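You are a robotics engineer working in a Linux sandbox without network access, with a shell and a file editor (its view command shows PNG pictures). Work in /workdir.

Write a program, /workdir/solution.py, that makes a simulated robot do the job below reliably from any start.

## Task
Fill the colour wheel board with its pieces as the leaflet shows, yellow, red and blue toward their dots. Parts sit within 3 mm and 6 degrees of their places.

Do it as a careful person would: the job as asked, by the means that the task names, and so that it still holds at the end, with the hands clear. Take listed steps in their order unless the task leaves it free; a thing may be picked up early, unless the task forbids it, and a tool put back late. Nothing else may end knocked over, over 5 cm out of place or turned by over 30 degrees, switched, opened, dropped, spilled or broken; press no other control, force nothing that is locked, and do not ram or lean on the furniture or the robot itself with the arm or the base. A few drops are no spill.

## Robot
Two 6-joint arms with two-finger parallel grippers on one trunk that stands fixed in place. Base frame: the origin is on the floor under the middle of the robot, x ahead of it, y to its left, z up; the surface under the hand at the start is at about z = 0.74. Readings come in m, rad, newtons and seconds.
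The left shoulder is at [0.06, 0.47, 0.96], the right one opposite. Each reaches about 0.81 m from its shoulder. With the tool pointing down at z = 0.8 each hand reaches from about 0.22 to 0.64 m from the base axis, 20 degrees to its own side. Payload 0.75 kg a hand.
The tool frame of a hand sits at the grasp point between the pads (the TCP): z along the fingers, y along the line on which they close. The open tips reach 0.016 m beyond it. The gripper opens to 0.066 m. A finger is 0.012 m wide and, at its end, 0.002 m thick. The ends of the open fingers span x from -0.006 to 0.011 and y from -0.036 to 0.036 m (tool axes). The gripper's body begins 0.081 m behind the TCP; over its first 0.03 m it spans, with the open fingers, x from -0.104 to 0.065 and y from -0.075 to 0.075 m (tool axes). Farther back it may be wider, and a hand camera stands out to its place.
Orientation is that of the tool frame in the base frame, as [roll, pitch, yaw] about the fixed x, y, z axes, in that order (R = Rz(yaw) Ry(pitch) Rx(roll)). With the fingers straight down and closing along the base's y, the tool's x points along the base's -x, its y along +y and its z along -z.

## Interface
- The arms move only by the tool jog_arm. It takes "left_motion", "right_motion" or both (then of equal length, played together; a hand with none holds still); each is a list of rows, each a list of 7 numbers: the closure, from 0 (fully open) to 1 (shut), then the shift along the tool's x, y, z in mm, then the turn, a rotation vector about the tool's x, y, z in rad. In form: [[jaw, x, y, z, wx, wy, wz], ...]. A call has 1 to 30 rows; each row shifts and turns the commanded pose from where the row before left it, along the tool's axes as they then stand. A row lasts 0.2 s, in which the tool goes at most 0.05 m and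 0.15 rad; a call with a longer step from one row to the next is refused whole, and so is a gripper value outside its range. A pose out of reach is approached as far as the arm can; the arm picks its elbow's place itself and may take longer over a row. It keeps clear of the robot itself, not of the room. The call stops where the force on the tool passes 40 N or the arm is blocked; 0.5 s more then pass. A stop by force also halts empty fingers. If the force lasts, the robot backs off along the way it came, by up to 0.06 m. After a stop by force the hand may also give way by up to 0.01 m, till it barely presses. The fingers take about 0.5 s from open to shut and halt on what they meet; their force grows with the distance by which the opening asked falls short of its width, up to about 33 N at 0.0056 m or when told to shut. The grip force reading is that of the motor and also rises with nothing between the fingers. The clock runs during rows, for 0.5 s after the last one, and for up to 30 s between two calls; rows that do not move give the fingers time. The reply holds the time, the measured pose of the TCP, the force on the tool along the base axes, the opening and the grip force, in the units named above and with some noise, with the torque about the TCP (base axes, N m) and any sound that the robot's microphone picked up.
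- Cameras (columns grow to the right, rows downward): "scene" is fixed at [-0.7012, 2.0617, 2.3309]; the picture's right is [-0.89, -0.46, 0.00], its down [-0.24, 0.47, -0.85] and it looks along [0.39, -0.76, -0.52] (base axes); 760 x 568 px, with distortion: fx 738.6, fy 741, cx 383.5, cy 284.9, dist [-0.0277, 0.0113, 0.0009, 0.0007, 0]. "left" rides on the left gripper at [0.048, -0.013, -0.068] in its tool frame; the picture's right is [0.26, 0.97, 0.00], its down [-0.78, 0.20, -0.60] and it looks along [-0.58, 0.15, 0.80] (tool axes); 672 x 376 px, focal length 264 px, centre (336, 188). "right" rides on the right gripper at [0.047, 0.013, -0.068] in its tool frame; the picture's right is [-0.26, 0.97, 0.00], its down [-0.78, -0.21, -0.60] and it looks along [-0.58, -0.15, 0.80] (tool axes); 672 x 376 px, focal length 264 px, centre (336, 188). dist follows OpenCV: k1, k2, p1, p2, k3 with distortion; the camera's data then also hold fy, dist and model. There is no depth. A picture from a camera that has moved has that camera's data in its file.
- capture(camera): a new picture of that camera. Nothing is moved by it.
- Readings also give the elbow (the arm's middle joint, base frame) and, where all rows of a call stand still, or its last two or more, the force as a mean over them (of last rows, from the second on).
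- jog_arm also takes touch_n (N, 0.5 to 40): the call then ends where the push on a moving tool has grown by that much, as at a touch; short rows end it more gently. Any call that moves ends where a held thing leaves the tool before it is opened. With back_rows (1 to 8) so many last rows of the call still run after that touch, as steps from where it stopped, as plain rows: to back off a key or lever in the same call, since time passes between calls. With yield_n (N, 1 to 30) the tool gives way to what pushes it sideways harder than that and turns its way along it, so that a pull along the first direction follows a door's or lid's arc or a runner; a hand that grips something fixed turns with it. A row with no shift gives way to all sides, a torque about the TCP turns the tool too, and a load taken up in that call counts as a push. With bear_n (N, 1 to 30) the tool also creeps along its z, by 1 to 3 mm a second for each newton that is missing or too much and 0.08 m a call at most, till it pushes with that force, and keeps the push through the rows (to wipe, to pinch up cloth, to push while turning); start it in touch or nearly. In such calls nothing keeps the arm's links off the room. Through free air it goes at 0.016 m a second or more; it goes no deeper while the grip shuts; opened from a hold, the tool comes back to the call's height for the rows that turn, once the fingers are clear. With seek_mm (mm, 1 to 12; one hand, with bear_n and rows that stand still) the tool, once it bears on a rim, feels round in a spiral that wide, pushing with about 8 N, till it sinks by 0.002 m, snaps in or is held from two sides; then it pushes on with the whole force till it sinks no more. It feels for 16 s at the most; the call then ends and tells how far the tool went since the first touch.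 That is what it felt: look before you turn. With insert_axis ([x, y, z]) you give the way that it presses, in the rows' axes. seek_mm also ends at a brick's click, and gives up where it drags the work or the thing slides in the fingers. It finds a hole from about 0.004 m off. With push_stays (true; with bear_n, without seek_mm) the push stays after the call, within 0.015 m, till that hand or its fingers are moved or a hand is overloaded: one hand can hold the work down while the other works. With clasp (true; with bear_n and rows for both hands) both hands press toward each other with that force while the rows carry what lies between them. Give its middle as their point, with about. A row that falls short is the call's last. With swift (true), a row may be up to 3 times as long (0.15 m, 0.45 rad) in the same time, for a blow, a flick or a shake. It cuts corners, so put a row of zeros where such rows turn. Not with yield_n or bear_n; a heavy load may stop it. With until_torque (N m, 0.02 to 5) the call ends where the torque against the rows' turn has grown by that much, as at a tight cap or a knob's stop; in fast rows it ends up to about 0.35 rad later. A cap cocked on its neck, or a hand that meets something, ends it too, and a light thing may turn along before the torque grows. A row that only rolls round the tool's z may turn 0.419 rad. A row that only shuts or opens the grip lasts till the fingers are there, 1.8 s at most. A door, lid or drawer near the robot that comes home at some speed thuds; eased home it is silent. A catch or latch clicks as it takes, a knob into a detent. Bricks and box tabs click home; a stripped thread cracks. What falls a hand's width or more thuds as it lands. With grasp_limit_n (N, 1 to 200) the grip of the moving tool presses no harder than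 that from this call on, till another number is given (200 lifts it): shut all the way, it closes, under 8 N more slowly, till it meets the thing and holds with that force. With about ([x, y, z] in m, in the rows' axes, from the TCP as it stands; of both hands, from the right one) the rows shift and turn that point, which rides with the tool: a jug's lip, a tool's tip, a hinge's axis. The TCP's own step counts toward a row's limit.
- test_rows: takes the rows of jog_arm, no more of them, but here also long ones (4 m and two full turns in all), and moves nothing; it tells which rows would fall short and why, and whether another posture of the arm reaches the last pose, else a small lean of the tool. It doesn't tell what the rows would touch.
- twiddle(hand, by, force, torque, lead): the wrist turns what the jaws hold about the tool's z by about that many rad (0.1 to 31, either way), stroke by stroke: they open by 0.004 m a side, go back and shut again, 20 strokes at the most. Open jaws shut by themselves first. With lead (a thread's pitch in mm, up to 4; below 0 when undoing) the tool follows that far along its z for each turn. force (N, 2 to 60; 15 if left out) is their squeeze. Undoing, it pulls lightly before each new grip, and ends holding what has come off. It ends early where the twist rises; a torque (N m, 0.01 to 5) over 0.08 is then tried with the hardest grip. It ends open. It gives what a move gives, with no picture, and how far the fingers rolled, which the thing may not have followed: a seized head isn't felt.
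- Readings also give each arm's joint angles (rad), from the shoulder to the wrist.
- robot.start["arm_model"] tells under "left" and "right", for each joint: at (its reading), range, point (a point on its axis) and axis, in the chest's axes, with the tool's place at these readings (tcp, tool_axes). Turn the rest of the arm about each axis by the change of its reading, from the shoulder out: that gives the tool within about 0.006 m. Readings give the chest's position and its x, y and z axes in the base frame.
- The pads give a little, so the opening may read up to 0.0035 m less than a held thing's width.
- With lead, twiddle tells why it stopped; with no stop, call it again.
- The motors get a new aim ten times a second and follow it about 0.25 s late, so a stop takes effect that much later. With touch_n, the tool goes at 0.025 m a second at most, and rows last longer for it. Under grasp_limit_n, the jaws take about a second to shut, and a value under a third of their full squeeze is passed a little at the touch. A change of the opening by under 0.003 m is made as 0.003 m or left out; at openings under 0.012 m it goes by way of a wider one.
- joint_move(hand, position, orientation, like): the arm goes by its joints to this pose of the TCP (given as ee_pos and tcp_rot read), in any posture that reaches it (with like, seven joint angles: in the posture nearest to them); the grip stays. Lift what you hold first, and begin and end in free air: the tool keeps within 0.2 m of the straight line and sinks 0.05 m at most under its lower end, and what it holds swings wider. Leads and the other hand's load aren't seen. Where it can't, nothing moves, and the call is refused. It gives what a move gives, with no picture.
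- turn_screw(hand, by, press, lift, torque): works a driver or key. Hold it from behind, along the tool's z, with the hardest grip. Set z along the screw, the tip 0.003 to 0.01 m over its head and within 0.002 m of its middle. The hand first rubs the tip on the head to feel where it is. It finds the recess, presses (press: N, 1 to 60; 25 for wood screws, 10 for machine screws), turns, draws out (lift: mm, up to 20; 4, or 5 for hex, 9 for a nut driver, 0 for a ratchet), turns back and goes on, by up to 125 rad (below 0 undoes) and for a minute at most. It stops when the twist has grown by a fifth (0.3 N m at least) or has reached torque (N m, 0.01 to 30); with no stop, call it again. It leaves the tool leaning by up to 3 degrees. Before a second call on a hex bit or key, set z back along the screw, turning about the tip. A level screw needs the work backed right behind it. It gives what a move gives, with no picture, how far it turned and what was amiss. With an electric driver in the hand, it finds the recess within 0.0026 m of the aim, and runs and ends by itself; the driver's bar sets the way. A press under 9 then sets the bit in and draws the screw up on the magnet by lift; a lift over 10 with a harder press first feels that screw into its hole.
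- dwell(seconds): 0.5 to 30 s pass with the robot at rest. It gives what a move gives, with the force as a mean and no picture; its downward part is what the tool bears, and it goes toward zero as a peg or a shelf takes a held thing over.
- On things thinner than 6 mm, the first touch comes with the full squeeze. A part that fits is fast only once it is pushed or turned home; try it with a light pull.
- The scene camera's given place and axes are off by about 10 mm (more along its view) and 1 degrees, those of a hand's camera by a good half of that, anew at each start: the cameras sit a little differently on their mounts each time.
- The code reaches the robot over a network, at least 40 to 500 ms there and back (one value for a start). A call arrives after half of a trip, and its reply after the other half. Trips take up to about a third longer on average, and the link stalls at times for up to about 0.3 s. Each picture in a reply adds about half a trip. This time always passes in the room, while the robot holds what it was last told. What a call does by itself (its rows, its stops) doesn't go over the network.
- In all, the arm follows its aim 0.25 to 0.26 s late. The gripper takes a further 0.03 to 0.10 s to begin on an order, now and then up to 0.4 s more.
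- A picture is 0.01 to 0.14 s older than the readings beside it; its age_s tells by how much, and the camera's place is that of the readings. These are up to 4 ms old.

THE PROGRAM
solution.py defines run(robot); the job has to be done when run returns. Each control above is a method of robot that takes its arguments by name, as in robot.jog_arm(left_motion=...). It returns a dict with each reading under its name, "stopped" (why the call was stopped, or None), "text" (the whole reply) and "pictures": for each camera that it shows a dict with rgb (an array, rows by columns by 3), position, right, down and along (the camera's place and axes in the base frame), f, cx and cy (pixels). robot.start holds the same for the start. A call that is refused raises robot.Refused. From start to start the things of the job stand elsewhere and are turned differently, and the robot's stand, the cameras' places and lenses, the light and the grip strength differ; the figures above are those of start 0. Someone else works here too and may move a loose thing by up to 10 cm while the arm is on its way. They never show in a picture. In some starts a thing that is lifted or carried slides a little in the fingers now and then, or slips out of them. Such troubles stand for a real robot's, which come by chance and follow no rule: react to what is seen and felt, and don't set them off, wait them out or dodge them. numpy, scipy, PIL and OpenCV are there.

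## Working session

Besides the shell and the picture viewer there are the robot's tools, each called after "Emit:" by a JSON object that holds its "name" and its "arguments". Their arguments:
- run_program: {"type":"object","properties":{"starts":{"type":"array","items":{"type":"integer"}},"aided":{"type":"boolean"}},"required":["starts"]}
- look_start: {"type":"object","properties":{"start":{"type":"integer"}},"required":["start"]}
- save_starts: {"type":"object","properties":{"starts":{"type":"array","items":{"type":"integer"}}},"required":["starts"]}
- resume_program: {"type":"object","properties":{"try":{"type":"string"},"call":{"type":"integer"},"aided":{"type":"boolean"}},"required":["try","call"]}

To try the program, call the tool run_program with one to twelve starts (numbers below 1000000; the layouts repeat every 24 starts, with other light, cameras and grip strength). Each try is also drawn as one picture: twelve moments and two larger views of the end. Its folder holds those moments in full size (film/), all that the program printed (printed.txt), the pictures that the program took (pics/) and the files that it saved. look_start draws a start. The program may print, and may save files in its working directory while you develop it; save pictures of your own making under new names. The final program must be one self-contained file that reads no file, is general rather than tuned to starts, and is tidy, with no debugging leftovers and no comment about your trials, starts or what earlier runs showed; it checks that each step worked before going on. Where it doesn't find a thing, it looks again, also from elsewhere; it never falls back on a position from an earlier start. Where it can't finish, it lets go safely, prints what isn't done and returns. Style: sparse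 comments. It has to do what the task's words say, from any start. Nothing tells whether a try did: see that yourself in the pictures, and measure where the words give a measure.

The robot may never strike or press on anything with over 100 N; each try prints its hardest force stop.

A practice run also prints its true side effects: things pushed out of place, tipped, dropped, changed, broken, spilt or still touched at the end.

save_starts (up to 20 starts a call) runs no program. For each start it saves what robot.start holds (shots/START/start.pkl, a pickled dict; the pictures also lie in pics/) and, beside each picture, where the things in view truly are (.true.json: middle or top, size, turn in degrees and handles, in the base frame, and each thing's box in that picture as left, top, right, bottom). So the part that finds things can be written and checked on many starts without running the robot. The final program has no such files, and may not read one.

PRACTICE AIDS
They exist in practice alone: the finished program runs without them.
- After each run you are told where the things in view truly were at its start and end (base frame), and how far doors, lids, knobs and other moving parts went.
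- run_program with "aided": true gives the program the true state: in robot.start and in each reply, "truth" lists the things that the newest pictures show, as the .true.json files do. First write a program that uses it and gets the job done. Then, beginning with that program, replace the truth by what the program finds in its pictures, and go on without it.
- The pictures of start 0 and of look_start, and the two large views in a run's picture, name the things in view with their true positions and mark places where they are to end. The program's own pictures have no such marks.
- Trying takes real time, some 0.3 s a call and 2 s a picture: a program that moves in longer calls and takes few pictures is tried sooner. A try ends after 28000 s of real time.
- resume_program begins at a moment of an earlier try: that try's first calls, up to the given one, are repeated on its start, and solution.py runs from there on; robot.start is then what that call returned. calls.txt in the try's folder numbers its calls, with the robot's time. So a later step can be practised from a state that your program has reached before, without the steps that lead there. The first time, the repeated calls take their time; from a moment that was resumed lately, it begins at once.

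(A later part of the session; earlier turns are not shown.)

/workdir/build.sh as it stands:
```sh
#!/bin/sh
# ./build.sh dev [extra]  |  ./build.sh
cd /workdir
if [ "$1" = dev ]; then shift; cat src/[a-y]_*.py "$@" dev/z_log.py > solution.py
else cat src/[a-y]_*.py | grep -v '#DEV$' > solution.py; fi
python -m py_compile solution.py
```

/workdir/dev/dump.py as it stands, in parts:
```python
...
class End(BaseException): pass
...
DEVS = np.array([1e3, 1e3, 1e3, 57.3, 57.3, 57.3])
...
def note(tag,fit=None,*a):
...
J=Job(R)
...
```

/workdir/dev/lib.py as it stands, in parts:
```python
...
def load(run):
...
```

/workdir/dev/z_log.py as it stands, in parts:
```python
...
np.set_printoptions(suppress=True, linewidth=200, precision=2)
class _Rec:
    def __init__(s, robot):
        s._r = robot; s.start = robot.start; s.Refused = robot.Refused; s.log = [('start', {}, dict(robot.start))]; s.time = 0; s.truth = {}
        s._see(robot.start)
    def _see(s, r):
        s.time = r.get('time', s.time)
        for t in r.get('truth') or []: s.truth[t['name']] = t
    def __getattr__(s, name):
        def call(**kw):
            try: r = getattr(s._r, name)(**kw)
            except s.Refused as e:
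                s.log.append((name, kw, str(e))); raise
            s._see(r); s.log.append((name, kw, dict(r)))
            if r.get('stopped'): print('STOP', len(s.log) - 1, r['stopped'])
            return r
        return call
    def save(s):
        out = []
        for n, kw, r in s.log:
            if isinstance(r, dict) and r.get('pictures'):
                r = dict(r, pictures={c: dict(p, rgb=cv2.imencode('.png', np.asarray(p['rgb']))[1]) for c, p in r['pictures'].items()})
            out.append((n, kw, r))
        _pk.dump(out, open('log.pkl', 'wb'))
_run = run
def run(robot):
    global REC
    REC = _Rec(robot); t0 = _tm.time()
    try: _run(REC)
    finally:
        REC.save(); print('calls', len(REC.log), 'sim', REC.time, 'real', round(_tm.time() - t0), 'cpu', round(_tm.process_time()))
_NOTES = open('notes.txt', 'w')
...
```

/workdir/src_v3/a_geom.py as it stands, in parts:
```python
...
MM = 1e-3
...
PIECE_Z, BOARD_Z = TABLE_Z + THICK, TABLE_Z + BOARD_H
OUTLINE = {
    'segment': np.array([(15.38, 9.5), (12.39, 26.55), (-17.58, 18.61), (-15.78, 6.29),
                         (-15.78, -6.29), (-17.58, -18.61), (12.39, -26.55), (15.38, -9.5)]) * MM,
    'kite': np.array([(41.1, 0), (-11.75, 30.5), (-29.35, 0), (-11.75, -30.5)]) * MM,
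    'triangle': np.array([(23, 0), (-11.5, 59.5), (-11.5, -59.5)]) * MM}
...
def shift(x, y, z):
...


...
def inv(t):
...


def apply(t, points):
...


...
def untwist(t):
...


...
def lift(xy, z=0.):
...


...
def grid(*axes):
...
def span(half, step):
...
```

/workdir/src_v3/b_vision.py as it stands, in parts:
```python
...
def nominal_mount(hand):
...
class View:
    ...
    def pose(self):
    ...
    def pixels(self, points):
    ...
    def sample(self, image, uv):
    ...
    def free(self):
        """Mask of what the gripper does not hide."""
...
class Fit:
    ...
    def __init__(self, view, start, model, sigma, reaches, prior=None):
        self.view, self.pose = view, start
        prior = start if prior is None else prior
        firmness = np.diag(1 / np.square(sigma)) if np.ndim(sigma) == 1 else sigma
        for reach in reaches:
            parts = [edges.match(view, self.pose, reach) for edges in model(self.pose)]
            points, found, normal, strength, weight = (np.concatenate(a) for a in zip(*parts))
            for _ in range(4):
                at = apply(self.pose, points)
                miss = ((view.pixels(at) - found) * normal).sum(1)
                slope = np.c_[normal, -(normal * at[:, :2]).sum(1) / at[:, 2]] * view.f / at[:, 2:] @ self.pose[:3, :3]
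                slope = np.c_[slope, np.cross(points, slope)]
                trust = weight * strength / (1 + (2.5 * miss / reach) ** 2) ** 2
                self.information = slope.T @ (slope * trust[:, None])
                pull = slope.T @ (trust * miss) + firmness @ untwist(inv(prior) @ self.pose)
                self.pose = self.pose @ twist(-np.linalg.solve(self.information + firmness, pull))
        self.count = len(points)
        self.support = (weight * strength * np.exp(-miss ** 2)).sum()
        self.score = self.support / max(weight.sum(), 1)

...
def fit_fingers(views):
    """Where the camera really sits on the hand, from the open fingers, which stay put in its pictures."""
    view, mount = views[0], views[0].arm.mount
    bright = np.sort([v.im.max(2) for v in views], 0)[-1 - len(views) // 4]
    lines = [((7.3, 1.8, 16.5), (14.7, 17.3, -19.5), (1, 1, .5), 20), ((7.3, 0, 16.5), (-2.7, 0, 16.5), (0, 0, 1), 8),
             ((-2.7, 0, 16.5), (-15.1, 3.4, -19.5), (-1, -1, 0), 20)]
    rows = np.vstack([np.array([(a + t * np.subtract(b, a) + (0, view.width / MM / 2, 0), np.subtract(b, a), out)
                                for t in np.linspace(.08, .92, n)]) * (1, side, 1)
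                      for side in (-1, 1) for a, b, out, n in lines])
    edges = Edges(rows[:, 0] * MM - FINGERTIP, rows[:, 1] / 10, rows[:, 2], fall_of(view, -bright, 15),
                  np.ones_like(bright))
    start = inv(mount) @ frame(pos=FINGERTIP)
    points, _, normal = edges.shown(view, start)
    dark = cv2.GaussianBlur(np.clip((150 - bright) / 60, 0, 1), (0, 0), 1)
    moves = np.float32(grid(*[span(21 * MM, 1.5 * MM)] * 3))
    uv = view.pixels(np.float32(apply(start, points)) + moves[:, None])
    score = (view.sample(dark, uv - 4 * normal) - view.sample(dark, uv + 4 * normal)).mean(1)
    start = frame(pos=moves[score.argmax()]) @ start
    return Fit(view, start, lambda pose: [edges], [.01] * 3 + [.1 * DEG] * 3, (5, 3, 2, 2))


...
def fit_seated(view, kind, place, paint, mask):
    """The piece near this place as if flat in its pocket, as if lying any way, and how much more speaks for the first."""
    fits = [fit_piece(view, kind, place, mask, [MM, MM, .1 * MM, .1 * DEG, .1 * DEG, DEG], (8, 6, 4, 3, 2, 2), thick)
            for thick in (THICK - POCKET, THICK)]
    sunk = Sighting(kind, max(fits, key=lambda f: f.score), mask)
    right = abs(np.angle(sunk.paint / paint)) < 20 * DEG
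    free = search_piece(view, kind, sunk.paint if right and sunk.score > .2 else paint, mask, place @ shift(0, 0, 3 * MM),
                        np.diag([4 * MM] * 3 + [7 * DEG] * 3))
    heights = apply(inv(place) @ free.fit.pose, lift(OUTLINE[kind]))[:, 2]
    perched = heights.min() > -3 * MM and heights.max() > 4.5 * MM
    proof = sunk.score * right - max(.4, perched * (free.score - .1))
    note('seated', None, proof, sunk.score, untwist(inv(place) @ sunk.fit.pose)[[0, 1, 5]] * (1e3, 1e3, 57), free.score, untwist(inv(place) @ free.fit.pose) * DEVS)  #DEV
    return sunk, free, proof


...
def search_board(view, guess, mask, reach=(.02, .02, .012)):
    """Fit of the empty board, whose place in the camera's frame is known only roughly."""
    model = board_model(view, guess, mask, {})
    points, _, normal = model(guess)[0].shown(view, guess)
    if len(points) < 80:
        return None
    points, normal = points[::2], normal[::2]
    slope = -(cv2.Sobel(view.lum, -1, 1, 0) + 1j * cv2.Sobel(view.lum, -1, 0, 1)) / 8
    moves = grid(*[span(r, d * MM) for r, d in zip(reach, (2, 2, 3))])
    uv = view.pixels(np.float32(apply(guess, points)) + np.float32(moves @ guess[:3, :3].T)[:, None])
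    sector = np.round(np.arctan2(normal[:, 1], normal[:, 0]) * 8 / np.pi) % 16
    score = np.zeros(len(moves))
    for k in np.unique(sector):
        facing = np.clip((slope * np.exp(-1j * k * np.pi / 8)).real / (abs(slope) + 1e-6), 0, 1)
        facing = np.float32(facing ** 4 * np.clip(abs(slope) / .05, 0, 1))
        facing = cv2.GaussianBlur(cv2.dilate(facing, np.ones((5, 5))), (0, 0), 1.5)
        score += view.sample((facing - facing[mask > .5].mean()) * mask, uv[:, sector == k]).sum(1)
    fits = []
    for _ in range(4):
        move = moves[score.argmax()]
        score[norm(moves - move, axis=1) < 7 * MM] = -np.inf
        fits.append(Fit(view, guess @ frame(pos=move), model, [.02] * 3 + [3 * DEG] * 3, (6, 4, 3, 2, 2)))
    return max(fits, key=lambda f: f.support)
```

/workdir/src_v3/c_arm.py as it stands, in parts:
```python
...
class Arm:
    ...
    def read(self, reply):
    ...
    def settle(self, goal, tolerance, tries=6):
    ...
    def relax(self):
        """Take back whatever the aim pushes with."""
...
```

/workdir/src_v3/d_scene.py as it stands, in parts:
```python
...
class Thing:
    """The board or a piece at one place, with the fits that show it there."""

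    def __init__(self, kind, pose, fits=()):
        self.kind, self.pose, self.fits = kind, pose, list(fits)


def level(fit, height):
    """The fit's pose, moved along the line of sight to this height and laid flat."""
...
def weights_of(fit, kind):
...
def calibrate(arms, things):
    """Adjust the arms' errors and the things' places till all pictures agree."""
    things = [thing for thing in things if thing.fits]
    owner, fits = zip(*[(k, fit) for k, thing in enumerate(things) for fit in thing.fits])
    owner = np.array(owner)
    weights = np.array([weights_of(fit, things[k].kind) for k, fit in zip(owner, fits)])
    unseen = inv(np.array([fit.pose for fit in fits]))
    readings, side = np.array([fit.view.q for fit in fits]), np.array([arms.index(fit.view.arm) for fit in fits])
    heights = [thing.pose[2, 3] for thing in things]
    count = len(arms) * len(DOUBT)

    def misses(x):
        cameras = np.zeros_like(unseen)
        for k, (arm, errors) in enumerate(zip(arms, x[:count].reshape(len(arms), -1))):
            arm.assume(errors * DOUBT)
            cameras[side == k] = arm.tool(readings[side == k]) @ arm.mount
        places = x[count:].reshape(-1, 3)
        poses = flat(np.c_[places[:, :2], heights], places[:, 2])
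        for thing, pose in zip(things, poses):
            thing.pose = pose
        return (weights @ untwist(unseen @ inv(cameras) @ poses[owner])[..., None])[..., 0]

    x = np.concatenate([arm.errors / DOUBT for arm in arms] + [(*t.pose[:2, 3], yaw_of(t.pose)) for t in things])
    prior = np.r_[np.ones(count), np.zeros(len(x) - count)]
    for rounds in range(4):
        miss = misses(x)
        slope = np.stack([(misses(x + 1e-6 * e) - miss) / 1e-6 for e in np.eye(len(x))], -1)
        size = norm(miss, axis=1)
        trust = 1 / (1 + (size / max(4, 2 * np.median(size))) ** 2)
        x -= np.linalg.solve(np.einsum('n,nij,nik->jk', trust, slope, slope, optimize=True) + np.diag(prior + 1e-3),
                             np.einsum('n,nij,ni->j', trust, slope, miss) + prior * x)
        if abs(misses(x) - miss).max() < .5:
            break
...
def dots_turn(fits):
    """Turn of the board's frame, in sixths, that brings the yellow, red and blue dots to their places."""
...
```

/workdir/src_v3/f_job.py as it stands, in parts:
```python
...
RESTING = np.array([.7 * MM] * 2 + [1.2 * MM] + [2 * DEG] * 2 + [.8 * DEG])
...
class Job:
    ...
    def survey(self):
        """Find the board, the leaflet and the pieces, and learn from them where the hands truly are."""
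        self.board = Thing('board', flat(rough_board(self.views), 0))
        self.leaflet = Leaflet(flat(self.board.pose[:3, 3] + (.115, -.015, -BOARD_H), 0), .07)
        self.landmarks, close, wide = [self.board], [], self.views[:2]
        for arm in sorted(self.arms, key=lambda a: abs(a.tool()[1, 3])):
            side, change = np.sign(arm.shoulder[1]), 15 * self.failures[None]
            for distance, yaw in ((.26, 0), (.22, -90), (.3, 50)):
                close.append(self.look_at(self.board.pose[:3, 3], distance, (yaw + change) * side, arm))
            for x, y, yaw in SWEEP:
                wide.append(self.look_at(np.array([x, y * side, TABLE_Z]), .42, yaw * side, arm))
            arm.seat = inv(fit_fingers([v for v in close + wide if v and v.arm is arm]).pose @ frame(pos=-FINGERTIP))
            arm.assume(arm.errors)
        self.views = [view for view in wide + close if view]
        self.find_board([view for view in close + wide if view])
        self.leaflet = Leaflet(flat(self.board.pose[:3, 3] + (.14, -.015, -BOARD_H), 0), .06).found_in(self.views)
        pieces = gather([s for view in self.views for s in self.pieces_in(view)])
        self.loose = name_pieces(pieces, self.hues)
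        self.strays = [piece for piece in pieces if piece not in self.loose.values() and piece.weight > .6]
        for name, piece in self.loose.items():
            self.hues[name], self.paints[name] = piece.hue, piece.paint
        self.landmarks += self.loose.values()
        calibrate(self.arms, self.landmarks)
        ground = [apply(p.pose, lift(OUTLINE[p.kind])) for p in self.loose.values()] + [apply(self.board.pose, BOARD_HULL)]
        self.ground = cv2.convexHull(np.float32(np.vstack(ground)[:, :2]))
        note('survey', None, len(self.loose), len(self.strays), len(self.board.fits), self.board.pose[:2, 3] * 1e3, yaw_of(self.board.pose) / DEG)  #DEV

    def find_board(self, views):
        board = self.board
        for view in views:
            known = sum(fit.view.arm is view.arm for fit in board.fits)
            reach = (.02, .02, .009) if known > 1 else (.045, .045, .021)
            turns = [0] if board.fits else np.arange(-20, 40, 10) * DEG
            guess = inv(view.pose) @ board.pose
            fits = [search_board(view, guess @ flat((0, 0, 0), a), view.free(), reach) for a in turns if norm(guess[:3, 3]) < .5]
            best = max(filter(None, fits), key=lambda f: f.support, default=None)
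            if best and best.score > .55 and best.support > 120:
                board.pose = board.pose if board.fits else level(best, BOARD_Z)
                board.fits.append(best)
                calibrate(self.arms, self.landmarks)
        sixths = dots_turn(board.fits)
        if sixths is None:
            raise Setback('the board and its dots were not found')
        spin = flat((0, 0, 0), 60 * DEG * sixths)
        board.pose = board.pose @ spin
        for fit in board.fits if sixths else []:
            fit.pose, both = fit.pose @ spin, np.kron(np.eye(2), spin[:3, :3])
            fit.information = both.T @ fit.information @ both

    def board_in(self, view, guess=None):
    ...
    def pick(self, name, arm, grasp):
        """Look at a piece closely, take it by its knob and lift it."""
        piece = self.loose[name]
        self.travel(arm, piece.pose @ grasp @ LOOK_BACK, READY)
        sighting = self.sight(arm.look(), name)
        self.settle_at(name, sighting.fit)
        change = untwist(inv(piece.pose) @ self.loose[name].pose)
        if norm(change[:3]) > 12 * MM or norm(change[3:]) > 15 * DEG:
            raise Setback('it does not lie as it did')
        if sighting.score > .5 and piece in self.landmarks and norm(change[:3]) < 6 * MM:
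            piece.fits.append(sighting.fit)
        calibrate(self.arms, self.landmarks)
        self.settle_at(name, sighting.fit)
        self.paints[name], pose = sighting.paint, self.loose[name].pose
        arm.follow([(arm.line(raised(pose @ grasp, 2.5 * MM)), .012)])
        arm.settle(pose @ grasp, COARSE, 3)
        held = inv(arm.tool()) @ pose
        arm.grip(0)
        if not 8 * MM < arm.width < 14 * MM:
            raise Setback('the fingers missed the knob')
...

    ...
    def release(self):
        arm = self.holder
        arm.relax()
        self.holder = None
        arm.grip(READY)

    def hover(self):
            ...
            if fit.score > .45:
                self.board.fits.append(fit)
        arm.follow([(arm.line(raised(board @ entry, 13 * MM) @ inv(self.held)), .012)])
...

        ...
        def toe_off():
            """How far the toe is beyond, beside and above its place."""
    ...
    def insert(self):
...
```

```bash
cd /workdir && ls runs/017_start7/pics | head -5; ls runs/017_start7/.link | head -3; head -c 600 runs/017_start7/.link/call432; echo; cat > dev/hx.py <<'E'
import sys,re
for run in sys.argv[1:]:
    print('==',run)
    cur=None; rows=[]
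    for l in open(f'runs/{run}/notes.txt'):
        w=l.split()
        if w[1]=='plan':
            cur=re.findall(r"'(\w+)'",l); 
            if cur[1]=='segment': break
            line=''; first=True
        if w[1] in('slid','level','press','rest'):
            v=re.findall(r'\[([^\]]*)\]',l); v0=[float(x) for x in v[0].split()]; v1=[float(x) for x in v[1].split()]
            line+=f" {w[1][0]}{w[0] if w[1] in('rest','level') else ''}({v0[0]:.1f},{v0[1]:.1f},{v1[0]:.1f};{v1[3]:.1f})"
        if w[1]=='seated' and first and line:
            first=False
            v=re.findall(r'\[([^\]]*)\]',l)
            print(cur[0][:3],cur[1][:3],line,'=>',w[2][:5],v[0])
E
python dev/hx.py 017_start{22,23,7,3,1,18,14,21}
```

```text
000_left.json
000_left.png
000_right.json
000_right.png
000_scene.json
answer0
answer1
answer10
{"name": "jog_arm", "input": {"right_motion": [[1.0, -1.9282441038702691, 4.7900081054558505, -0.02430008463299993, -0.012657643115587388, -0.00544713273351457, 0.005126444976431735], [1.0, -1.715744015815035, 4.307003280686089, 0.01093716686212387, -0.010196449921124258, -0.004508997169749585, 0.002238318579065214], [1.0, -1.6988218538550037, 4.3110716274346315, 0.03326318379648363, -0.01019316457073427, -0.0044956939526469885, 0.0022472406457119463], [1.0, -1.6817395391822698, 4.314813183884548, 0.05554556397274757, -0.010189599320768473, -0.004482252033266506, 0.0022566765672823977], [1.0, 
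== 017_start22
gre tri  s(0.2,-0.7,5.2;0.3) l72(1.8,-2.1,2.7;-0.1) p(1.4,-2.9,0.8;-0.1) r76(0.6,0.1,1.0;-0.3) => 0.462 -0.8 -0.2 -0.2
vio tri  s(0.5,0.5,5.1;0.1) l95(1.3,-0.2,1.7;0.1) p(0.7,-1.3,-1.0;-0.2) r101(1.1,0.6,2.5;0.0) => 0.509 -1.  -1.2  1. 
ora tri  s(-0.7,-2.2,3.1;0.1) l123(1.4,0.6,1.7;-0.1) p(1.4,0.9,0.9;-0.1) r127(0.4,0.2,1.0;0.3) => -0.23 -0.9  0.2  0.5
ora tri  s(0.9,1.3,5.5;0.0) l155(2.2,2.3,2.4;-0.4) p(1.8,2.9,2.3;-0.4) p(1.4,2.6,1.6;-0.3) p(1.2,2.8,1.5;-0.3) p(1.2,3.0,1.4;-0.3) r163(1.0,-0.0,1.5;-0.1) => 0.306 -0.2 -1.4  0.3
blu kit  s(1.4,-0.4,5.7;0.1) l184(0.7,-1.0,2.2;0.0) p(0.7,0.2,-0.3;0.1) r189(0.3,0.1,1.5;0.1) => 0.265 -1.2  0.5  0.1
red kit  s(0.4,-1.1,6.5;0.3) l208(2.1,-0.7,0.4;0.3) r210(0.7,0.1,0.7;0.3) => 0.399  0.2 -0.2  0.3
yel kit  s(-0.1,2.3,7.2;0.1) l234(1.6,1.6,2.6;-0.1) p(1.5,1.1,1.9;-0.1) p(2.0,1.1,0.3;-0.1) r238(-0.0,-0.2,1.4;-0.1) => 0.326 -0.3  0.8  0.3
== 017_start23
gre tri  s(-1.3,-0.1,2.2;0.2) s(-0.1,0.2,2.1;0.1) l58(4.0,-1.0,2.7;0.1) p(4.0,-1.0,2.7;-0.0) p(4.1,-1.1,2.7;-0.0) p(4.1,-0.9,2.3;-0.0) p(4.2,-0.8,1.8;0.0) r68(-0.9,0.5,-0.4;0.1) => 0.152 -2.3  1.1 -0.5
gre tri  s(1.3,2.4,3.3;0.3) l95(3.6,3.1,3.1;-0.2) p(3.4,2.9,1.1;-0.3) r98(-0.2,0.3,0.7;0.1) => 0.352 -1.2  0.1  0.8
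vio tri  s(1.1,-0.3,6.1;0.3) l119(0.8,-1.9,2.2;-0.2) p(0.6,-1.7,1.4;-0.3) p(0.3,-1.5,0.9;-0.2) r123(1.0,0.4,0.7;0.1) => 0.463  0.4  0.1 -0. 
ora tri  s(-1.9,-2.7,3.3;0.0) s(-0.1,-1.3,3.6;0.0) l144(7.6,1.5,5.7;0.1) p(7.6,1.9,5.5;0.1) p(6.2,2.1,3.0;0.2) p(2.9,2.0,-3.2;0.4) r153(-1.3,0.5,2.5;0.1) => 0.330 -3.8  0.6  0.1
ora tri  s(0.4,-0.3,4.4;0.3) l178(1.7,0.9,1.5;0.3) p(1.7,1.1,1.1;0.3) r181(1.2,0.3,1.3;-0.0) => 0.459  0.4  0.1 -0.1
blu kit  s(0.2,1.0,7.4;-0.3) l202(2.4,-0.0,-0.7;0.2) r206(0.7,-0.7,1.3;0.2) => 0.456  0.5 -1.2 -0.1
red kit  s(-0.2,1.5,6.9;0.3) l242(-0.3,1.7,1.9;0.1) p(-0.3,1.1,-0.7;-0.3) r249(0.3,0.1,3.1;0.0) => 0.446 -0.6  0.4 -0.1
yel kit  s(-0.0,-1.6,6.0;0.1) l283(1.3,-0.7,0.2;0.1) r289(0.3,-0.1,2.9;0.1) => 0.434 -0.4  0.   0.2
== 017_start7
gre tri  s(3.9,1.3,9.0;0.2) l57(4.4,0.4,3.9;0.1) p(4.1,0.8,2.1;0.0) p(4.1,0.4,2.3;0.0) p(3.3,0.2,0.6;-0.1) r62(1.3,-0.3,2.4;-0.3) => 0.198 -3.2  0.8 -1.4
vio tri  s(-0.1,0.2,3.6;-0.3) l87(0.6,-1.2,2.1;0.1) p(0.5,-1.4,1.0;0.1) r90(0.9,-0.2,0.8;-0.0) => 0.444  0.  -0.8 -0.2
ora tri  s(1.5,-1.4,4.5;0.0) l112(2.3,-0.5,2.0;-0.3) p(2.7,-1.0,2.0;-0.3) p(2.7,-0.9,1.6;-0.3) p(2.8,-1.1,1.6;-0.3) p(3.8,-1.7,2.1;-0.0) r119(0.3,-0.3,1.3;-0.3) => 0.225 -1.3  2.2 -0.8
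blu kit  s(0.4,-0.1,6.9;0.2) l143(1.5,-0.6,1.9;-0.1) p(1.4,-0.4,-0.9;-0.1) r150(0.1,0.4,3.3;0.0) => 0.329 1.2 0.8 0.1
red kit  s(0.7,-0.0,7.8;0.2) l182(0.3,1.4,0.7;-0.1) r188(-2.5,0.5,-0.2;-0.2) => 0.456 -3.2  1.  -0.1
red kit  s(0.7,0.2,6.6;-0.5) l212(2.2,0.1,1.7;0.1) p(2.3,-0.3,-0.8;0.2) r218(0.2,-0.7,2.2;0.1) => 0.247  0.3 -0.1  0.2
yel kit  s(-0.9,-1.3,4.8;0.0) l255(2.8,-0.0,7.3;-0.2) p(2.7,0.4,4.0;-0.1) p(2.1,-0.1,0.8;-0.2) r261(0.5,0.4,0.5;0.3) => 0.298 -1.5  0.1  0.7
== 017_start3
gre tri  s(-0.6,1.0,3.9;-0.2) l55(1.2,0.0,0.6;-0.1) r56(1.2,-0.1,0.6;-0.1) => 0.217 -0.6  0.3  0.2
vio tri  s(0.5,0.9,3.5;0.1) l80(3.6,-0.5,2.6;0.5) p(3.4,-1.0,2.3;0.1) p(3.1,-1.1,1.5;-0.1) p(1.7,-0.2,-1.4;-0.3) r85(0.7,0.1,1.6;-0.1) => 0.408 -0.5  0.2 -0.1
ora tri  s(0.1,0.9,5.3;-0.3) l108(1.4,0.7,2.6;0.2) p(1.0,0.6,0.8;0.1) r110(1.0,0.5,0.7;0.1) => 0.470 0.6 0.4 0.1
blu kit  s(-0.2,-0.8,5.9;0.0) l135(0.2,-0.2,0.3;-0.2) r138(-0.1,-0.2,1.6;0.3) => 0.273  0.5  0.2 -0.1
red kit  s(0.7,1.2,6.9;0.4) l175(2.1,0.4,2.1;-0.0) p(2.0,0.2,1.0;0.0) r178(0.0,-0.3,0.9;-0.1) => 0.500 -0.5 -0.3 -0.2
yel kit  s(1.0,-0.4,5.9;0.1) l210(3.1,-0.4,2.4;0.1) p(3.3,-0.2,2.2;-0.0) p(3.0,-0.3,1.2;-0.1) p(2.6,-0.9,0.3;-0.2) r216(0.0,0.3,1.4;-0.1) => 0.253 0.  0.3 0.6
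== 017_start1
gre tri  s(-0.2,1.5,3.9;0.2) l59(0.8,0.4,2.7;-0.4) p(-0.4,1.1,-0.1;-0.4) r62(0.9,-0.3,1.4;-0.2) => 0.120 -0.2  0.4  0. 
vio tri  s(0.3,-0.2,4.7;0.0) l80(1.4,-2.0,3.7;-0.3) p(0.8,-2.2,1.9;-0.3) p(-0.2,-2.6,0.4;-0.5) r84(0.5,-0.3,0.5;-0.3) => 0.44  0.2 -0.5  0. 
ora tri  s(0.2,0.1,3.5;0.1) l107(2.2,-0.4,1.9;-0.1) p(2.1,-0.1,1.5;0.0) p(1.6,0.5,0.9;0.1) r115(0.7,-0.5,1.4;-0.0) => 0.365  0.4 -0.3 -0.1
blu kit  s(1.6,-0.4,7.7;0.2) l135(2.4,-0.4,0.8;-0.0) r137(0.1,0.8,2.2;0.0) => 0.355 -0.2  0.5  0.5
red kit  s(1.0,0.4,8.7;-0.0) l173(1.7,0.0,2.6;-0.2) p(1.7,0.4,-0.4;-0.1) r177(-0.0,-0.5,1.7;-0.0) => 0.469  0.1 -0.  -0.4
yel kit  s(0.3,-1.1,7.6;0.2) l200(1.9,-0.6,1.6;-0.2) p(1.8,-0.5,1.4;-0.0) p(2.0,-0.4,-0.4;0.4) r204(1.1,0.0,2.0;0.2) => 0.404  0.5 -0.5  0.2
== 017_start18
gre tri  s(0.8,1.8,5.5;-0.2) l73(2.0,1.3,2.8;0.2) p(2.0,1.2,0.7;0.2) r80(0.3,0.3,-0.3;-0.3) => 0.459 -0.8  0.  -0.3
vio tri  s(0.5,-0.2,4.2;-0.0) l105(2.2,0.0,2.6;-0.1) p(1.6,-0.4,1.8;-0.2) p(1.2,-0.7,1.4;-0.3) p(0.8,-1.1,0.4;-0.4) r114(0.4,-0.2,0.1;0.0) => 0.446  0.1 -0.   0.4
ora tri  s(-0.9,-1.7,3.4;0.2) l156(3.8,3.0,5.3;-0.5) p(2.7,2.4,2.1;-0.6) p(1.8,2.2,0.9;-0.4) r161(0.9,-0.1,0.7;-0.3) => -0.10 -0.1 -1.   0.1
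blu kit  s(0.5,-0.7,7.2;-0.3) l183(1.4,-0.7,1.6;0.3) p(2.3,0.3,-0.9;0.3) r187(0.6,-0.3,1.0;-0.1) => 0.302 -0.6 -1.1  0. 
red kit  s(0.4,-0.9,7.1;-0.1) l211(2.0,-1.4,5.4;-0.4) p(1.9,-1.2,1.9;-0.2) p(2.2,-0.9,1.1;0.1) r216(0.1,0.8,1.7;-0.2) => 0.448 -0.7  0.5 -0. 
yel kit  s(-0.6,1.2,5.6;-0.2) l235(1.8,0.5,3.5;0.4) p(1.5,1.2,3.3;0.3) p(1.5,1.1,1.4;0.3) p(0.8,2.0,-0.4;0.2) r241(0.6,-0.4,1.0;0.1) => 0.334 0.3 0.  0.1
== 017_start14
gre tri  s(0.5,-0.0,6.0;-0.2) l71(1.5,-0.6,1.0;-0.0) r77(0.6,0.0,3.2;-0.2) => 0.385  0.2 -0.1 -0.4
vio tri  s(-0.1,-0.3,3.3;-0.1) l103(0.7,-0.9,2.0;0.1) p(1.3,0.2,-0.1;0.5) r110(0.5,0.6,-0.4;-0.0) => 0.497 -0.   0.2 -0.1
ora tri  s(-0.0,-1.1,4.7;-0.0) l132(1.0,-0.5,1.2;-0.0) r133(-0.1,0.6,2.6;-0.0) => 0.421 -1.2  1.8 -0.6
blu kit  s(0.9,0.4,6.0;-0.1) l157(0.7,-1.5,4.9;0.4) p(0.8,-1.1,-0.2;0.3) r164(0.8,0.1,-1.3;-0.1) => 0.389 -0.6 -0.7 -0.4
red kit  s(0.0,-1.3,5.9;0.3) l187(2.8,-0.4,3.7;-0.2) p(2.7,-0.2,3.3;-0.0) p(2.3,0.0,2.1;0.3) p(2.5,-0.4,2.0;0.2) p(2.5,-0.3,1.2;0.4) r197(0.7,-0.4,1.4;-0.2) => 0.464  1.  -0.4  0.4
yel kit  s(-1.1,0.9,2.8;-0.3) s(3.9,-1.3,8.8;-0.6) l219(10.1,-0.0,14.0;0.4) p(10.1,-2.9,12.1;0.5) p(7.6,-4.2,5.4;-0.1) p(7.4,-4.4,4.4;-0.5) p(6.7,-4.3,3.1;-0.7) r229(2.2,-1.6,4.9;0.2) => -0.07 -1.1  0.7  2.3
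yel kit  s(1.8,0.5,11.3;-0.4) l267(0.9,1.3,0.6;0.0) r269(0.4,-0.6,1.7;-0.3) => 0.433 -0.2  0.2  0.5
== 017_start21
gre tri  s(-0.5,2.2,3.5;-0.1) l77(1.4,1.3,1.7;0.5) p(1.4,1.1,1.1;0.4) r80(0.9,0.5,2.5;0.5) => 0.415 -0.   0.6  0.1
vio tri  s(-0.6,-2.5,6.7;0.1) l102(0.1,-1.8,3.4;0.2) p(0.3,-1.0,-0.0;-0.1) r109(0.3,0.7,3.0;-0.0) => 0.451 -0.6  0.3 -0.1
ora tri  s(-1.6,-1.8,3.3;0.1) s(0.6,-1.5,3.7;-0.0) l134(3.0,-0.5,3.0;0.2) p(3.0,-0.3,3.2;0.2) p(2.9,0.1,2.9;0.3) p(2.9,0.2,2.6;0.5) p(3.0,0.2,2.8;0.4) r141(-0.0,1.2,2.2;-0.3) => 0.348 -2.2  0.5 -1.4
ora tri  s(-1.6,1.7,6.7;0.5) s(0.0,1.7,6.2;0.5) l171(0.7,2.4,3.5;0.0) p(0.3,3.0,2.9;0.3) p(-0.4,3.3,2.0;0.4) p(-0.4,3.7,1.7;0.5) p(-0.5,3.8,1.6;0.7) r178(0.2,0.5,1.8;-0.2) => 0.293  0.7 -0.1  0.1
blu kit  s(0.0,1.0,5.5;-0.1) l201(1.6,-0.5,0.3;0.2) r203(0.8,0.7,0.6;0.1) => 0.332  1.   0.6 -0.2
red kit  s(-0.4,-1.3,5.5;-0.1) l226(1.7,-0.1,1.5;0.1) p(1.8,-0.1,1.9;-0.1) p(1.7,-0.1,1.5;0.1) p(1.3,-0.8,0.8;0.0) r231(0.0,0.0,1.2;0.0) => 0.217  0.  -0.8  0. 
yel kit  s(1.0,0.3,8.3;-0.1) l251(3.5,-0.8,5.4;0.2) p(3.3,-1.0,4.4;0.1) p(3.0,-0.8,1.6;-0.2) p(1.4,0.7,-0.9;-0.0) r257(0.7,-0.5,2.3;-0.1) => 0.305  0.1  0.4 -0.5
```

```bash
cd /workdir && python - <<'E'
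import re
def sub(path, a, b):
    s=open(path).read(); assert s.count(a)==1, (path, a, s.count(a)); open(path,'w').write(s.replace(a,b))
sub('src/d_scene.py', '''    """The board or a piece at one place, with the fits that show it there."""

    def __init__(self, kind, pose, fits=()):
        self.kind, self.pose, self.fits = kind, pose, list(fits)
''', '''    """The board or a piece at one place, with records of the pictures that show it there."""

    def __init__(self, kind, pose, fits=()):
        self.kind, self.pose, self.records = kind, pose, []
        for fit in fits:
            self.record(fit)

    def record(self, fit):
        self.records.append((fit.view.arm, fit.view.q, inv(fit.pose), weights_of(fit, self.kind)))
''')
sub('src/d_scene.py', '''    things = [thing for thing in things if thing.fits]
    owner, fits = zip(*[(k, fit) for k, thing in enumerate(things) for fit in thing.fits])
    owner = np.array(owner)
    weights = np.array([weights_of(fit, things[k].kind) for k, fit in zip(owner, fits)])
    unseen = inv(np.array([fit.pose for fit in fits]))
    readings, side = np.array([fit.view.q for fit in fits]), np.array([arms.index(fit.view.arm) for fit in fits])
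''', '''    things = [thing for thing in things if thing.records]
    records = [(k, arms.index(arm), *rest) for k, thing in enumerate(things) for arm, *rest in thing.records]
    owner, side, readings, unseen, weights = map(np.array, zip(*records))
''')
sub('src/d_scene.py', 'for rounds in range(4):', 'for _ in range(4):')
sub('src/f_job.py', '''        board = self.board
        for view in views:
            known = sum(fit.view.arm is view.arm for fit in board.fits)''', '''        board, found = self.board, []
        for view in views:
            known = sum(fit.view.arm is view.arm for fit in found)''')
sub('src/f_job.py', "turns = [0] if board.fits else", "turns = [0] if found else")
sub('src/f_job.py', '''                board.pose = board.pose if board.fits else level(best, BOARD_Z)
                board.fits.append(best)
                calibrate(self.arms, self.landmarks)
        sixths = dots_turn(board.fits)''', '''                board.pose = board.pose if found else level(best, BOARD_Z)
                board.record(best)
                found.append(best)
                calibrate(self.arms, self.landmarks)
        sixths = dots_turn(found)''')
sub('src/f_job.py', '''        board.pose = board.pose @ spin
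        for fit in board.fits if sixths else []:
            fit.pose, both = fit.pose @ spin, np.kron(np.eye(2), spin[:3, :3])
            fit.information = both.T @ fit.information @ both
''', '''        board.pose, both = board.pose @ spin, np.kron(np.eye(2), spin[:3, :3])
        board.records = [(arm, q, inv(spin) @ unseen, weights @ both) for arm, q, unseen, weights in board.records]
''')
sub('src/f_job.py', "piece.fits.append(sighting.fit)", "piece.record(sighting.fit)")
sub('src/f_job.py', "self.board.fits.append(fit)", "self.board.record(fit)")
sub('src/f_job.py', "len(self.board.fits)", "len(self.board.records)")
sub('src/f_job.py', '''        self.ground = cv2.convexHull(np.float32(np.vstack(ground)[:, :2]))
''', '''        self.ground, self.views = cv2.convexHull(np.float32(np.vstack(ground)[:, :2])), []
''')
sub('src/f_job.py', '''            arm.relax()
            arm.settle(landing @ shift(.4 * MM, 0, 1.5 * MM) @ inv(held), RESTING, 5)
''', '''            ahead = max(toe_off()[0] - 1.4 * MM, MM)
            arm.relax()
            arm.settle(landing @ shift(ahead, 0, 1.5 * MM) @ inv(held), RESTING, 7)
''')
sub('src/b_vision.py', '''    heights = apply(inv(place) @ free.fit.pose, lift(OUTLINE[kind]))[:, 2]
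    perched = heights.min() > -3 * MM and heights.max() > 4.5 * MM
''', '''    pose = inv(place) @ free.fit.pose
    heights = apply(pose, lift(OUTLINE[kind]))[:, 2]
    # A level triangle can only be held up by the walls on its outer side.
    afloat = kind == 'triangle' and np.ptp(heights) < 3.5 * MM and pose[0, 3] < 1.5 * MM
    perched = heights.min() > -3 * MM and heights.max() > 4.5 * MM and not afloat
''')
sub('dev/z_log.py', "s._see(r); s.log.append((name, kw, dict(r)))", "s._see(r); s.log.append((name, kw, _pack(r)))")
sub('dev/z_log.py', "s.log = [('start', {}, dict(robot.start))]", "s.log = [('start', {}, _pack(robot.start))]")
sub('dev/z_log.py', '''        out = []
        for n, kw, r in s.log:
            if isinstance(r, dict) and r.get('pictures'):
                r = dict(r, pictures={c: dict(p, rgb=cv2.imencode('.png', np.asarray(p['rgb']))[1]) for c, p in r['pictures'].items()})
            out.append((n, kw, r))
        _pk.dump(out, open('log.pkl', 'wb'))
''', '''        _pk.dump(s.log, open('log.pkl', 'wb'))
''')
sub('dev/z_log.py', "class _Rec:", '''def _pack(r):
    return dict(r, pictures={c: dict(p, rgb=cv2.imencode('.png', np.asarray(p['rgb']))[1]) for c, p in (r.get('pictures') or {}).items()})
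class _Rec:''')
sub('dev/z_log.py', "'cpu', round(_tm.process_time()))", "'cpu', round(_tm.process_time()), 'MB', __import__('resource').getrusage(0).ru_maxrss // 1024)")
E
grep -n '\.fits' src/*.py; cat dev/dump.py; sed -n 1,200p dev/lib.py | head -80; grep -E 'seated' runs/017_start7/notes.txt | head -4
```

```text
# replay a run with the program that made it; dump vision cases
import sys,pickle,json,cv2,numpy as np,glob,os
RUN,srcdir=sys.argv[1],sys.argv[2]
exec(''.join(open(f).read() for f in sorted(glob.glob(f'/workdir/{srcdir}/[a-y]_*.py'))))
L=pickle.load(open(f'/workdir/runs/{RUN}/log.pkl','rb'))
class Refused(Exception): pass
class End(BaseException): pass
def dec(r):
    if isinstance(r,dict) and r.get('pictures'): return dict(r,pictures={c:dict(p,rgb=cv2.imdecode(p['rgb'],1)) for c,p in r['pictures'].items()})
    return r
class Replay:
    Refused=Refused
    def __init__(s): s.start=dec(L[0][2]);s.k=0
    def _next(s,name):
        s.k+=1
        if s.k>=len(L) or L[s.k][0]!=name: raise End(s.k)
        if isinstance(L[s.k][2],str): raise Refused(L[s.k][2])
        return dec(L[s.k][2])
    def capture(s,**kw): return s._next('capture')
    def joint_move(s,**kw): return s._next('joint_move')
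    def jog_arm(s,**kw): return s._next('jog_arm')
R=Replay();C=[]
DEVS = np.array([1e3, 1e3, 1e3, 57.3, 57.3, 57.3])
def truth_of(n): return None
_vi=View.__init__
def vi(s,p,a):
    s.k=R.k;s.white0=a.white.copy();_vi(s,p,a)
View.__init__=vi
def note(tag,fit=None,*a):
    if tag in('held','board','pick','seated','search'):
        fr=sys._getframe(1).f_locals
        view=fr['view'];arm=view.arm
        c=dict(run=RUN,tag=tag,k=view.k,hand=arm.hand,errors=arm.errors.copy(),seat=arm.seat.copy(),white=view.white0,q=view.q,width=view.width,name=J.name,
               truth={t['name']:t for t in L[view.k][2].get('truth') or []},held=None if J.holder is not arm else J.held.copy(),
               board=J.board.pose.copy(),placed={n:p.pose.copy() for n,p in J.placed.items()},loose={n:p.pose.copy() for n,p in J.loose.items()},
               paints=dict(J.paints),hues=dict(J.hues),pose=fit.pose if fit else None,score=fit.score if fit else None)
        if tag=='board': c['start']=fr['start']
        if tag=='pick': c['guess']=fr['piece'].pose
        if tag=='seated': c.update(place=fr['place'],name=sys._getframe(2).f_locals['name'],sunk=fr['sunk'].fit.pose,free=fr['free'].fit.pose,boardfit=sys._getframe(2).f_locals['fit'].pose)
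        C.append(c)
J=Job(R)
try: J.work()
except End as e: print('end',e)
print(RUN,R.k,len(L),len(C))
pickle.dump(C,open(f'cases/{RUN}.pkl','wb'))
import sys,glob,pickle,json,time
sys.path.insert(0,'/workdir');sys.path.insert(0,'/workdir/dev')
from mont import mont
exec(compile(''.join(open(f).read() for f in sorted(glob.glob('/workdir/src/[a-y]_*.py'))),'/workdir/dev/_all.py','exec'))
open('/workdir/dev/_all.py','w').write(''.join(open(f).read() for f in sorted(glob.glob('/workdir/src/[a-y]_*.py'))))
np.set_printoptions(suppress=True,linewidth=200,precision=2)
def picpose(pic): return frame(Rotation.from_matrix(np.stack([pic['right'],pic['down'],pic['along']],1)).as_matrix(),pic['position'])
def canvas(v,sc=1): return cv2.resize(np.uint8(np.clip(v.im[...,::-1],0,255)),None,fx=sc,fy=sc,interpolation=cv2.INTER_CUBIC)
def poly(im,v,T,P,col=(0,0,0),sc=1):
    cv2.polylines(im,[np.int32(((v.project(T,P)+.5)*sc-.5)*16)],True,col,1,cv2.LINE_AA,4)
def dots(im,uv,col=(255,0,0),sc=1):
    for u in uv:
        if abs(u).max()<2000: cv2.circle(im,tuple(np.int32(((u+.5)*sc-.5)*16)),12,col,-1,cv2.LINE_AA,4)
def text(im,s,uv,col=(0,0,0),sc=1): cv2.putText(im,s,tuple(np.int32(np.clip(uv*sc,-999,9999))),0,.4,col,1,cv2.LINE_AA)
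def load(run):
    L=pickle.load(open(f'/workdir/runs/{run}/log.pkl','rb'))
    for n,kw,r in L:
        if isinstance(r,dict):
            for p in (r.get('pictures') or {}).values():
                if np.ndim(p['rgb'])<3: p['rgb']=cv2.imdecode(p['rgb'],1)
    return L
class Refused(Exception): pass
class End(BaseException): pass
class Replay:
    Refused=Refused
    def __init__(s,run):
        s.L=load(run);s.start=s.L[0][2];s.k=0;s.truth={}
    def _next(s,name):
        s.k+=1
        if s.k>=len(s.L) or s.L[s.k][0]!=name: raise End(s.k)
        r=s.L[s.k][2]
        for t in r.get('truth') or []: s.truth[t['name']]=t
        return r
    def capture(s,**kw): return s._next('capture')
    def joint_move(s,**kw): return s._next('joint_move')
    def jog_arm(s,**kw): return s._next('jog_arm')
DEVS = np.array([1e3, 1e3, 1e3, 57.3, 57.3, 57.3])
def truth_of(name): return None
def note(*a): pass
66 seated 0.1984 0.5984 [-3.2  0.8 -1.4] 0.6549 [-5.2  1.   1.8  1.5  0.8  0.2]
68 seated 0.4449 0.8449 [-1.8  1.  -1.4] 0.5622 [ 1.3 -2.8 -0.1 10.6 10.6  4.6]
70 seated 0.4379 0.8379 [-1.7  0.9 -1. ] 0.8856 [-1.7  1.2 -0.2 -2.2 -0.6 -1.5]
94 seated 0.4441 0.8441 [ 0.  -0.8 -0.2] 0.8998 [ 0.1 -1.  -0.4  1.1  0.6 -0.1]
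```

```bash
cd /workdir && export OMP_NUM_THREADS=1 && /usr/bin/time -v python dev/dump.py 017_start22 src 2>&1 | grep -E 'end|017|Error|Maximum res|Elapsed|line' ; python - <<'E'
import pickle
L=pickle.load(open('/workdir/runs/017_start22/log.pkl','rb'))
for k in (131,134,136,138):
    print(k,[ (t['centre'],t['tilt']) for t in L[k][2]['truth'] if t['name']=='orange triangle'])
E
rm -rf runs/017_start{1,14,18,21,23,3,7}/.link runs/016_*; ./build.sh dev && rm -rf src_v4 && cp -r src src_v4
```

```text
bash: line 163: /usr/bin/time: No such file or directory
131 [([0.422, 0.004, 0.768], 0)]
134 [([0.422, 0.004, 0.768], 0)]
136 [([0.422, 0.004, 0.768], 0)]
138 [([0.422, 0.004, 0.768], 0)]
```

```bash
cd /workdir && export OMP_NUM_THREADS=1 && echo "import resource; print('MB', resource.getrusage(0).ru_maxrss//1024)" >> dev/dump.py && time python dev/dump.py 017_start22 src 2>&1 | tail -5
```

```text
end 130
017_start22 130 569 25
MB 617
real	0m45.496s
user	0m44.001s
sys	0m1.347s
```

```bash
cd /workdir && cat > dev/sub.py <<'E'
def sub(path, a, b):
    path='/workdir/src/'+path if '/' not in path else path
    s=open(path).read(); assert s.count(a)==1, (path, a, s.count(a)); open(path,'w').write(s.replace(a,b))
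E
python - <<'E'
import sys; sys.path.insert(0,'dev')
from sub import sub
sub('b_vision.py','''    moves = np.float32(grid(*[span(21 * MM, 1.5 * MM)] * 3))
    uv = view.pixels(np.float32(apply(start, points)) + moves[:, None])
    score = (view.sample(dark, uv - 4 * normal) - view.sample(dark, uv + 4 * normal)).mean(1)
''','''    moves, score = grid(*[span(21 * MM, 1.5 * MM)] * 3), 0
    for point, step in zip(apply(start, points), 4 * normal):
        uv = view.pixels(point + moves)
        score += view.sample(dark, uv - step) - view.sample(dark, uv + step)
''')
sub('b_vision.py','''    points, normal = points[::2], normal[::2]
''','''    points, normal = np.float32(apply(guess, points[::2])), normal[::2]
''')
sub('b_vision.py','''    uv = view.pixels(np.float32(apply(guess, points)) + np.float32(moves @ guess[:3, :3].T)[:, None])
''','''    shifts = np.float32(moves @ guess[:3, :3].T)[:, None]
''')
sub('b_vision.py','''* mask, uv[:, sector == k]).sum(1)''','''* mask, view.pixels(points[sector == k] + shifts)).sum(1)''')
E
export OMP_NUM_THREADS=1; time python dev/mem.py 017_start22 src; ./build.sh dev && rm -rf src_v4 && cp -r src src_v4
```

```text
start 157
route 180 -> 195 now 181
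look_at 179 -> 195 now 188
fit_fingers 247 -> 264 now 245
fit_fingers 306 -> 323 now 298
search_board 323 -> 352 now 299
Green triangle: the hand is not where it should be.
end 47
017_start22 47 569 1
MB 352
now 300
real	0m42.981s
user	0m42.243s
sys	0m0.850s
```

```bash
cd /workdir && export OMP_NUM_THREADS=1 && cat > dev/sv.py <<'E'
import sys
src=open('/workdir/dev/dump.py').read()
src=src.replace("def note(tag,fit=None,*a):","def note(tag,fit=None,*a):\n    if tag=='survey': print(a,[np.round(untwist(inv(nominal_mount(x.hand))@x.seat)*DEVS,2) for x in J.arms])\n    if tag=='plan': print(a); raise End(0)\n    return").replace("pickle.dump(C","0 and pickle.dump(C")
exec(src)
E
python dev/sv.py 017_start22 src & python dev/sv.py 017_start22 src_v3 > /tmp/o3; wait; cat /tmp/o3
```

```text
(18, 0, 10, array([394.52176102,  51.2931111 ]), np.float64(0.6996423499324256)) [array([  0.58,  -6.03, -11.64,   0.  ,  -0.  ,   0.08]), array([-0.43,  4.09,  0.61,  0.02, -0.  ,  0.13])]
(('green', 'triangle'), 'right', array([  2.28052688,   0.        , 310.        ]), True)
end 0
017_start22 40 569 0
MB 352
(18, 0, 10, array([394.43326826,  51.04471281]), np.float64(0.685242698458373)) [array([  0.58,  -6.03, -11.64,   0.  ,  -0.  ,   0.08]), array([-0.43,  4.09,  0.61,  0.02, -0.  ,  0.13])]
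(('green', 'triangle'), 'right', array([  2.28901977,   0.        , 110.        ]), True)
end 0
017_start22 40 569 0
MB 617
```

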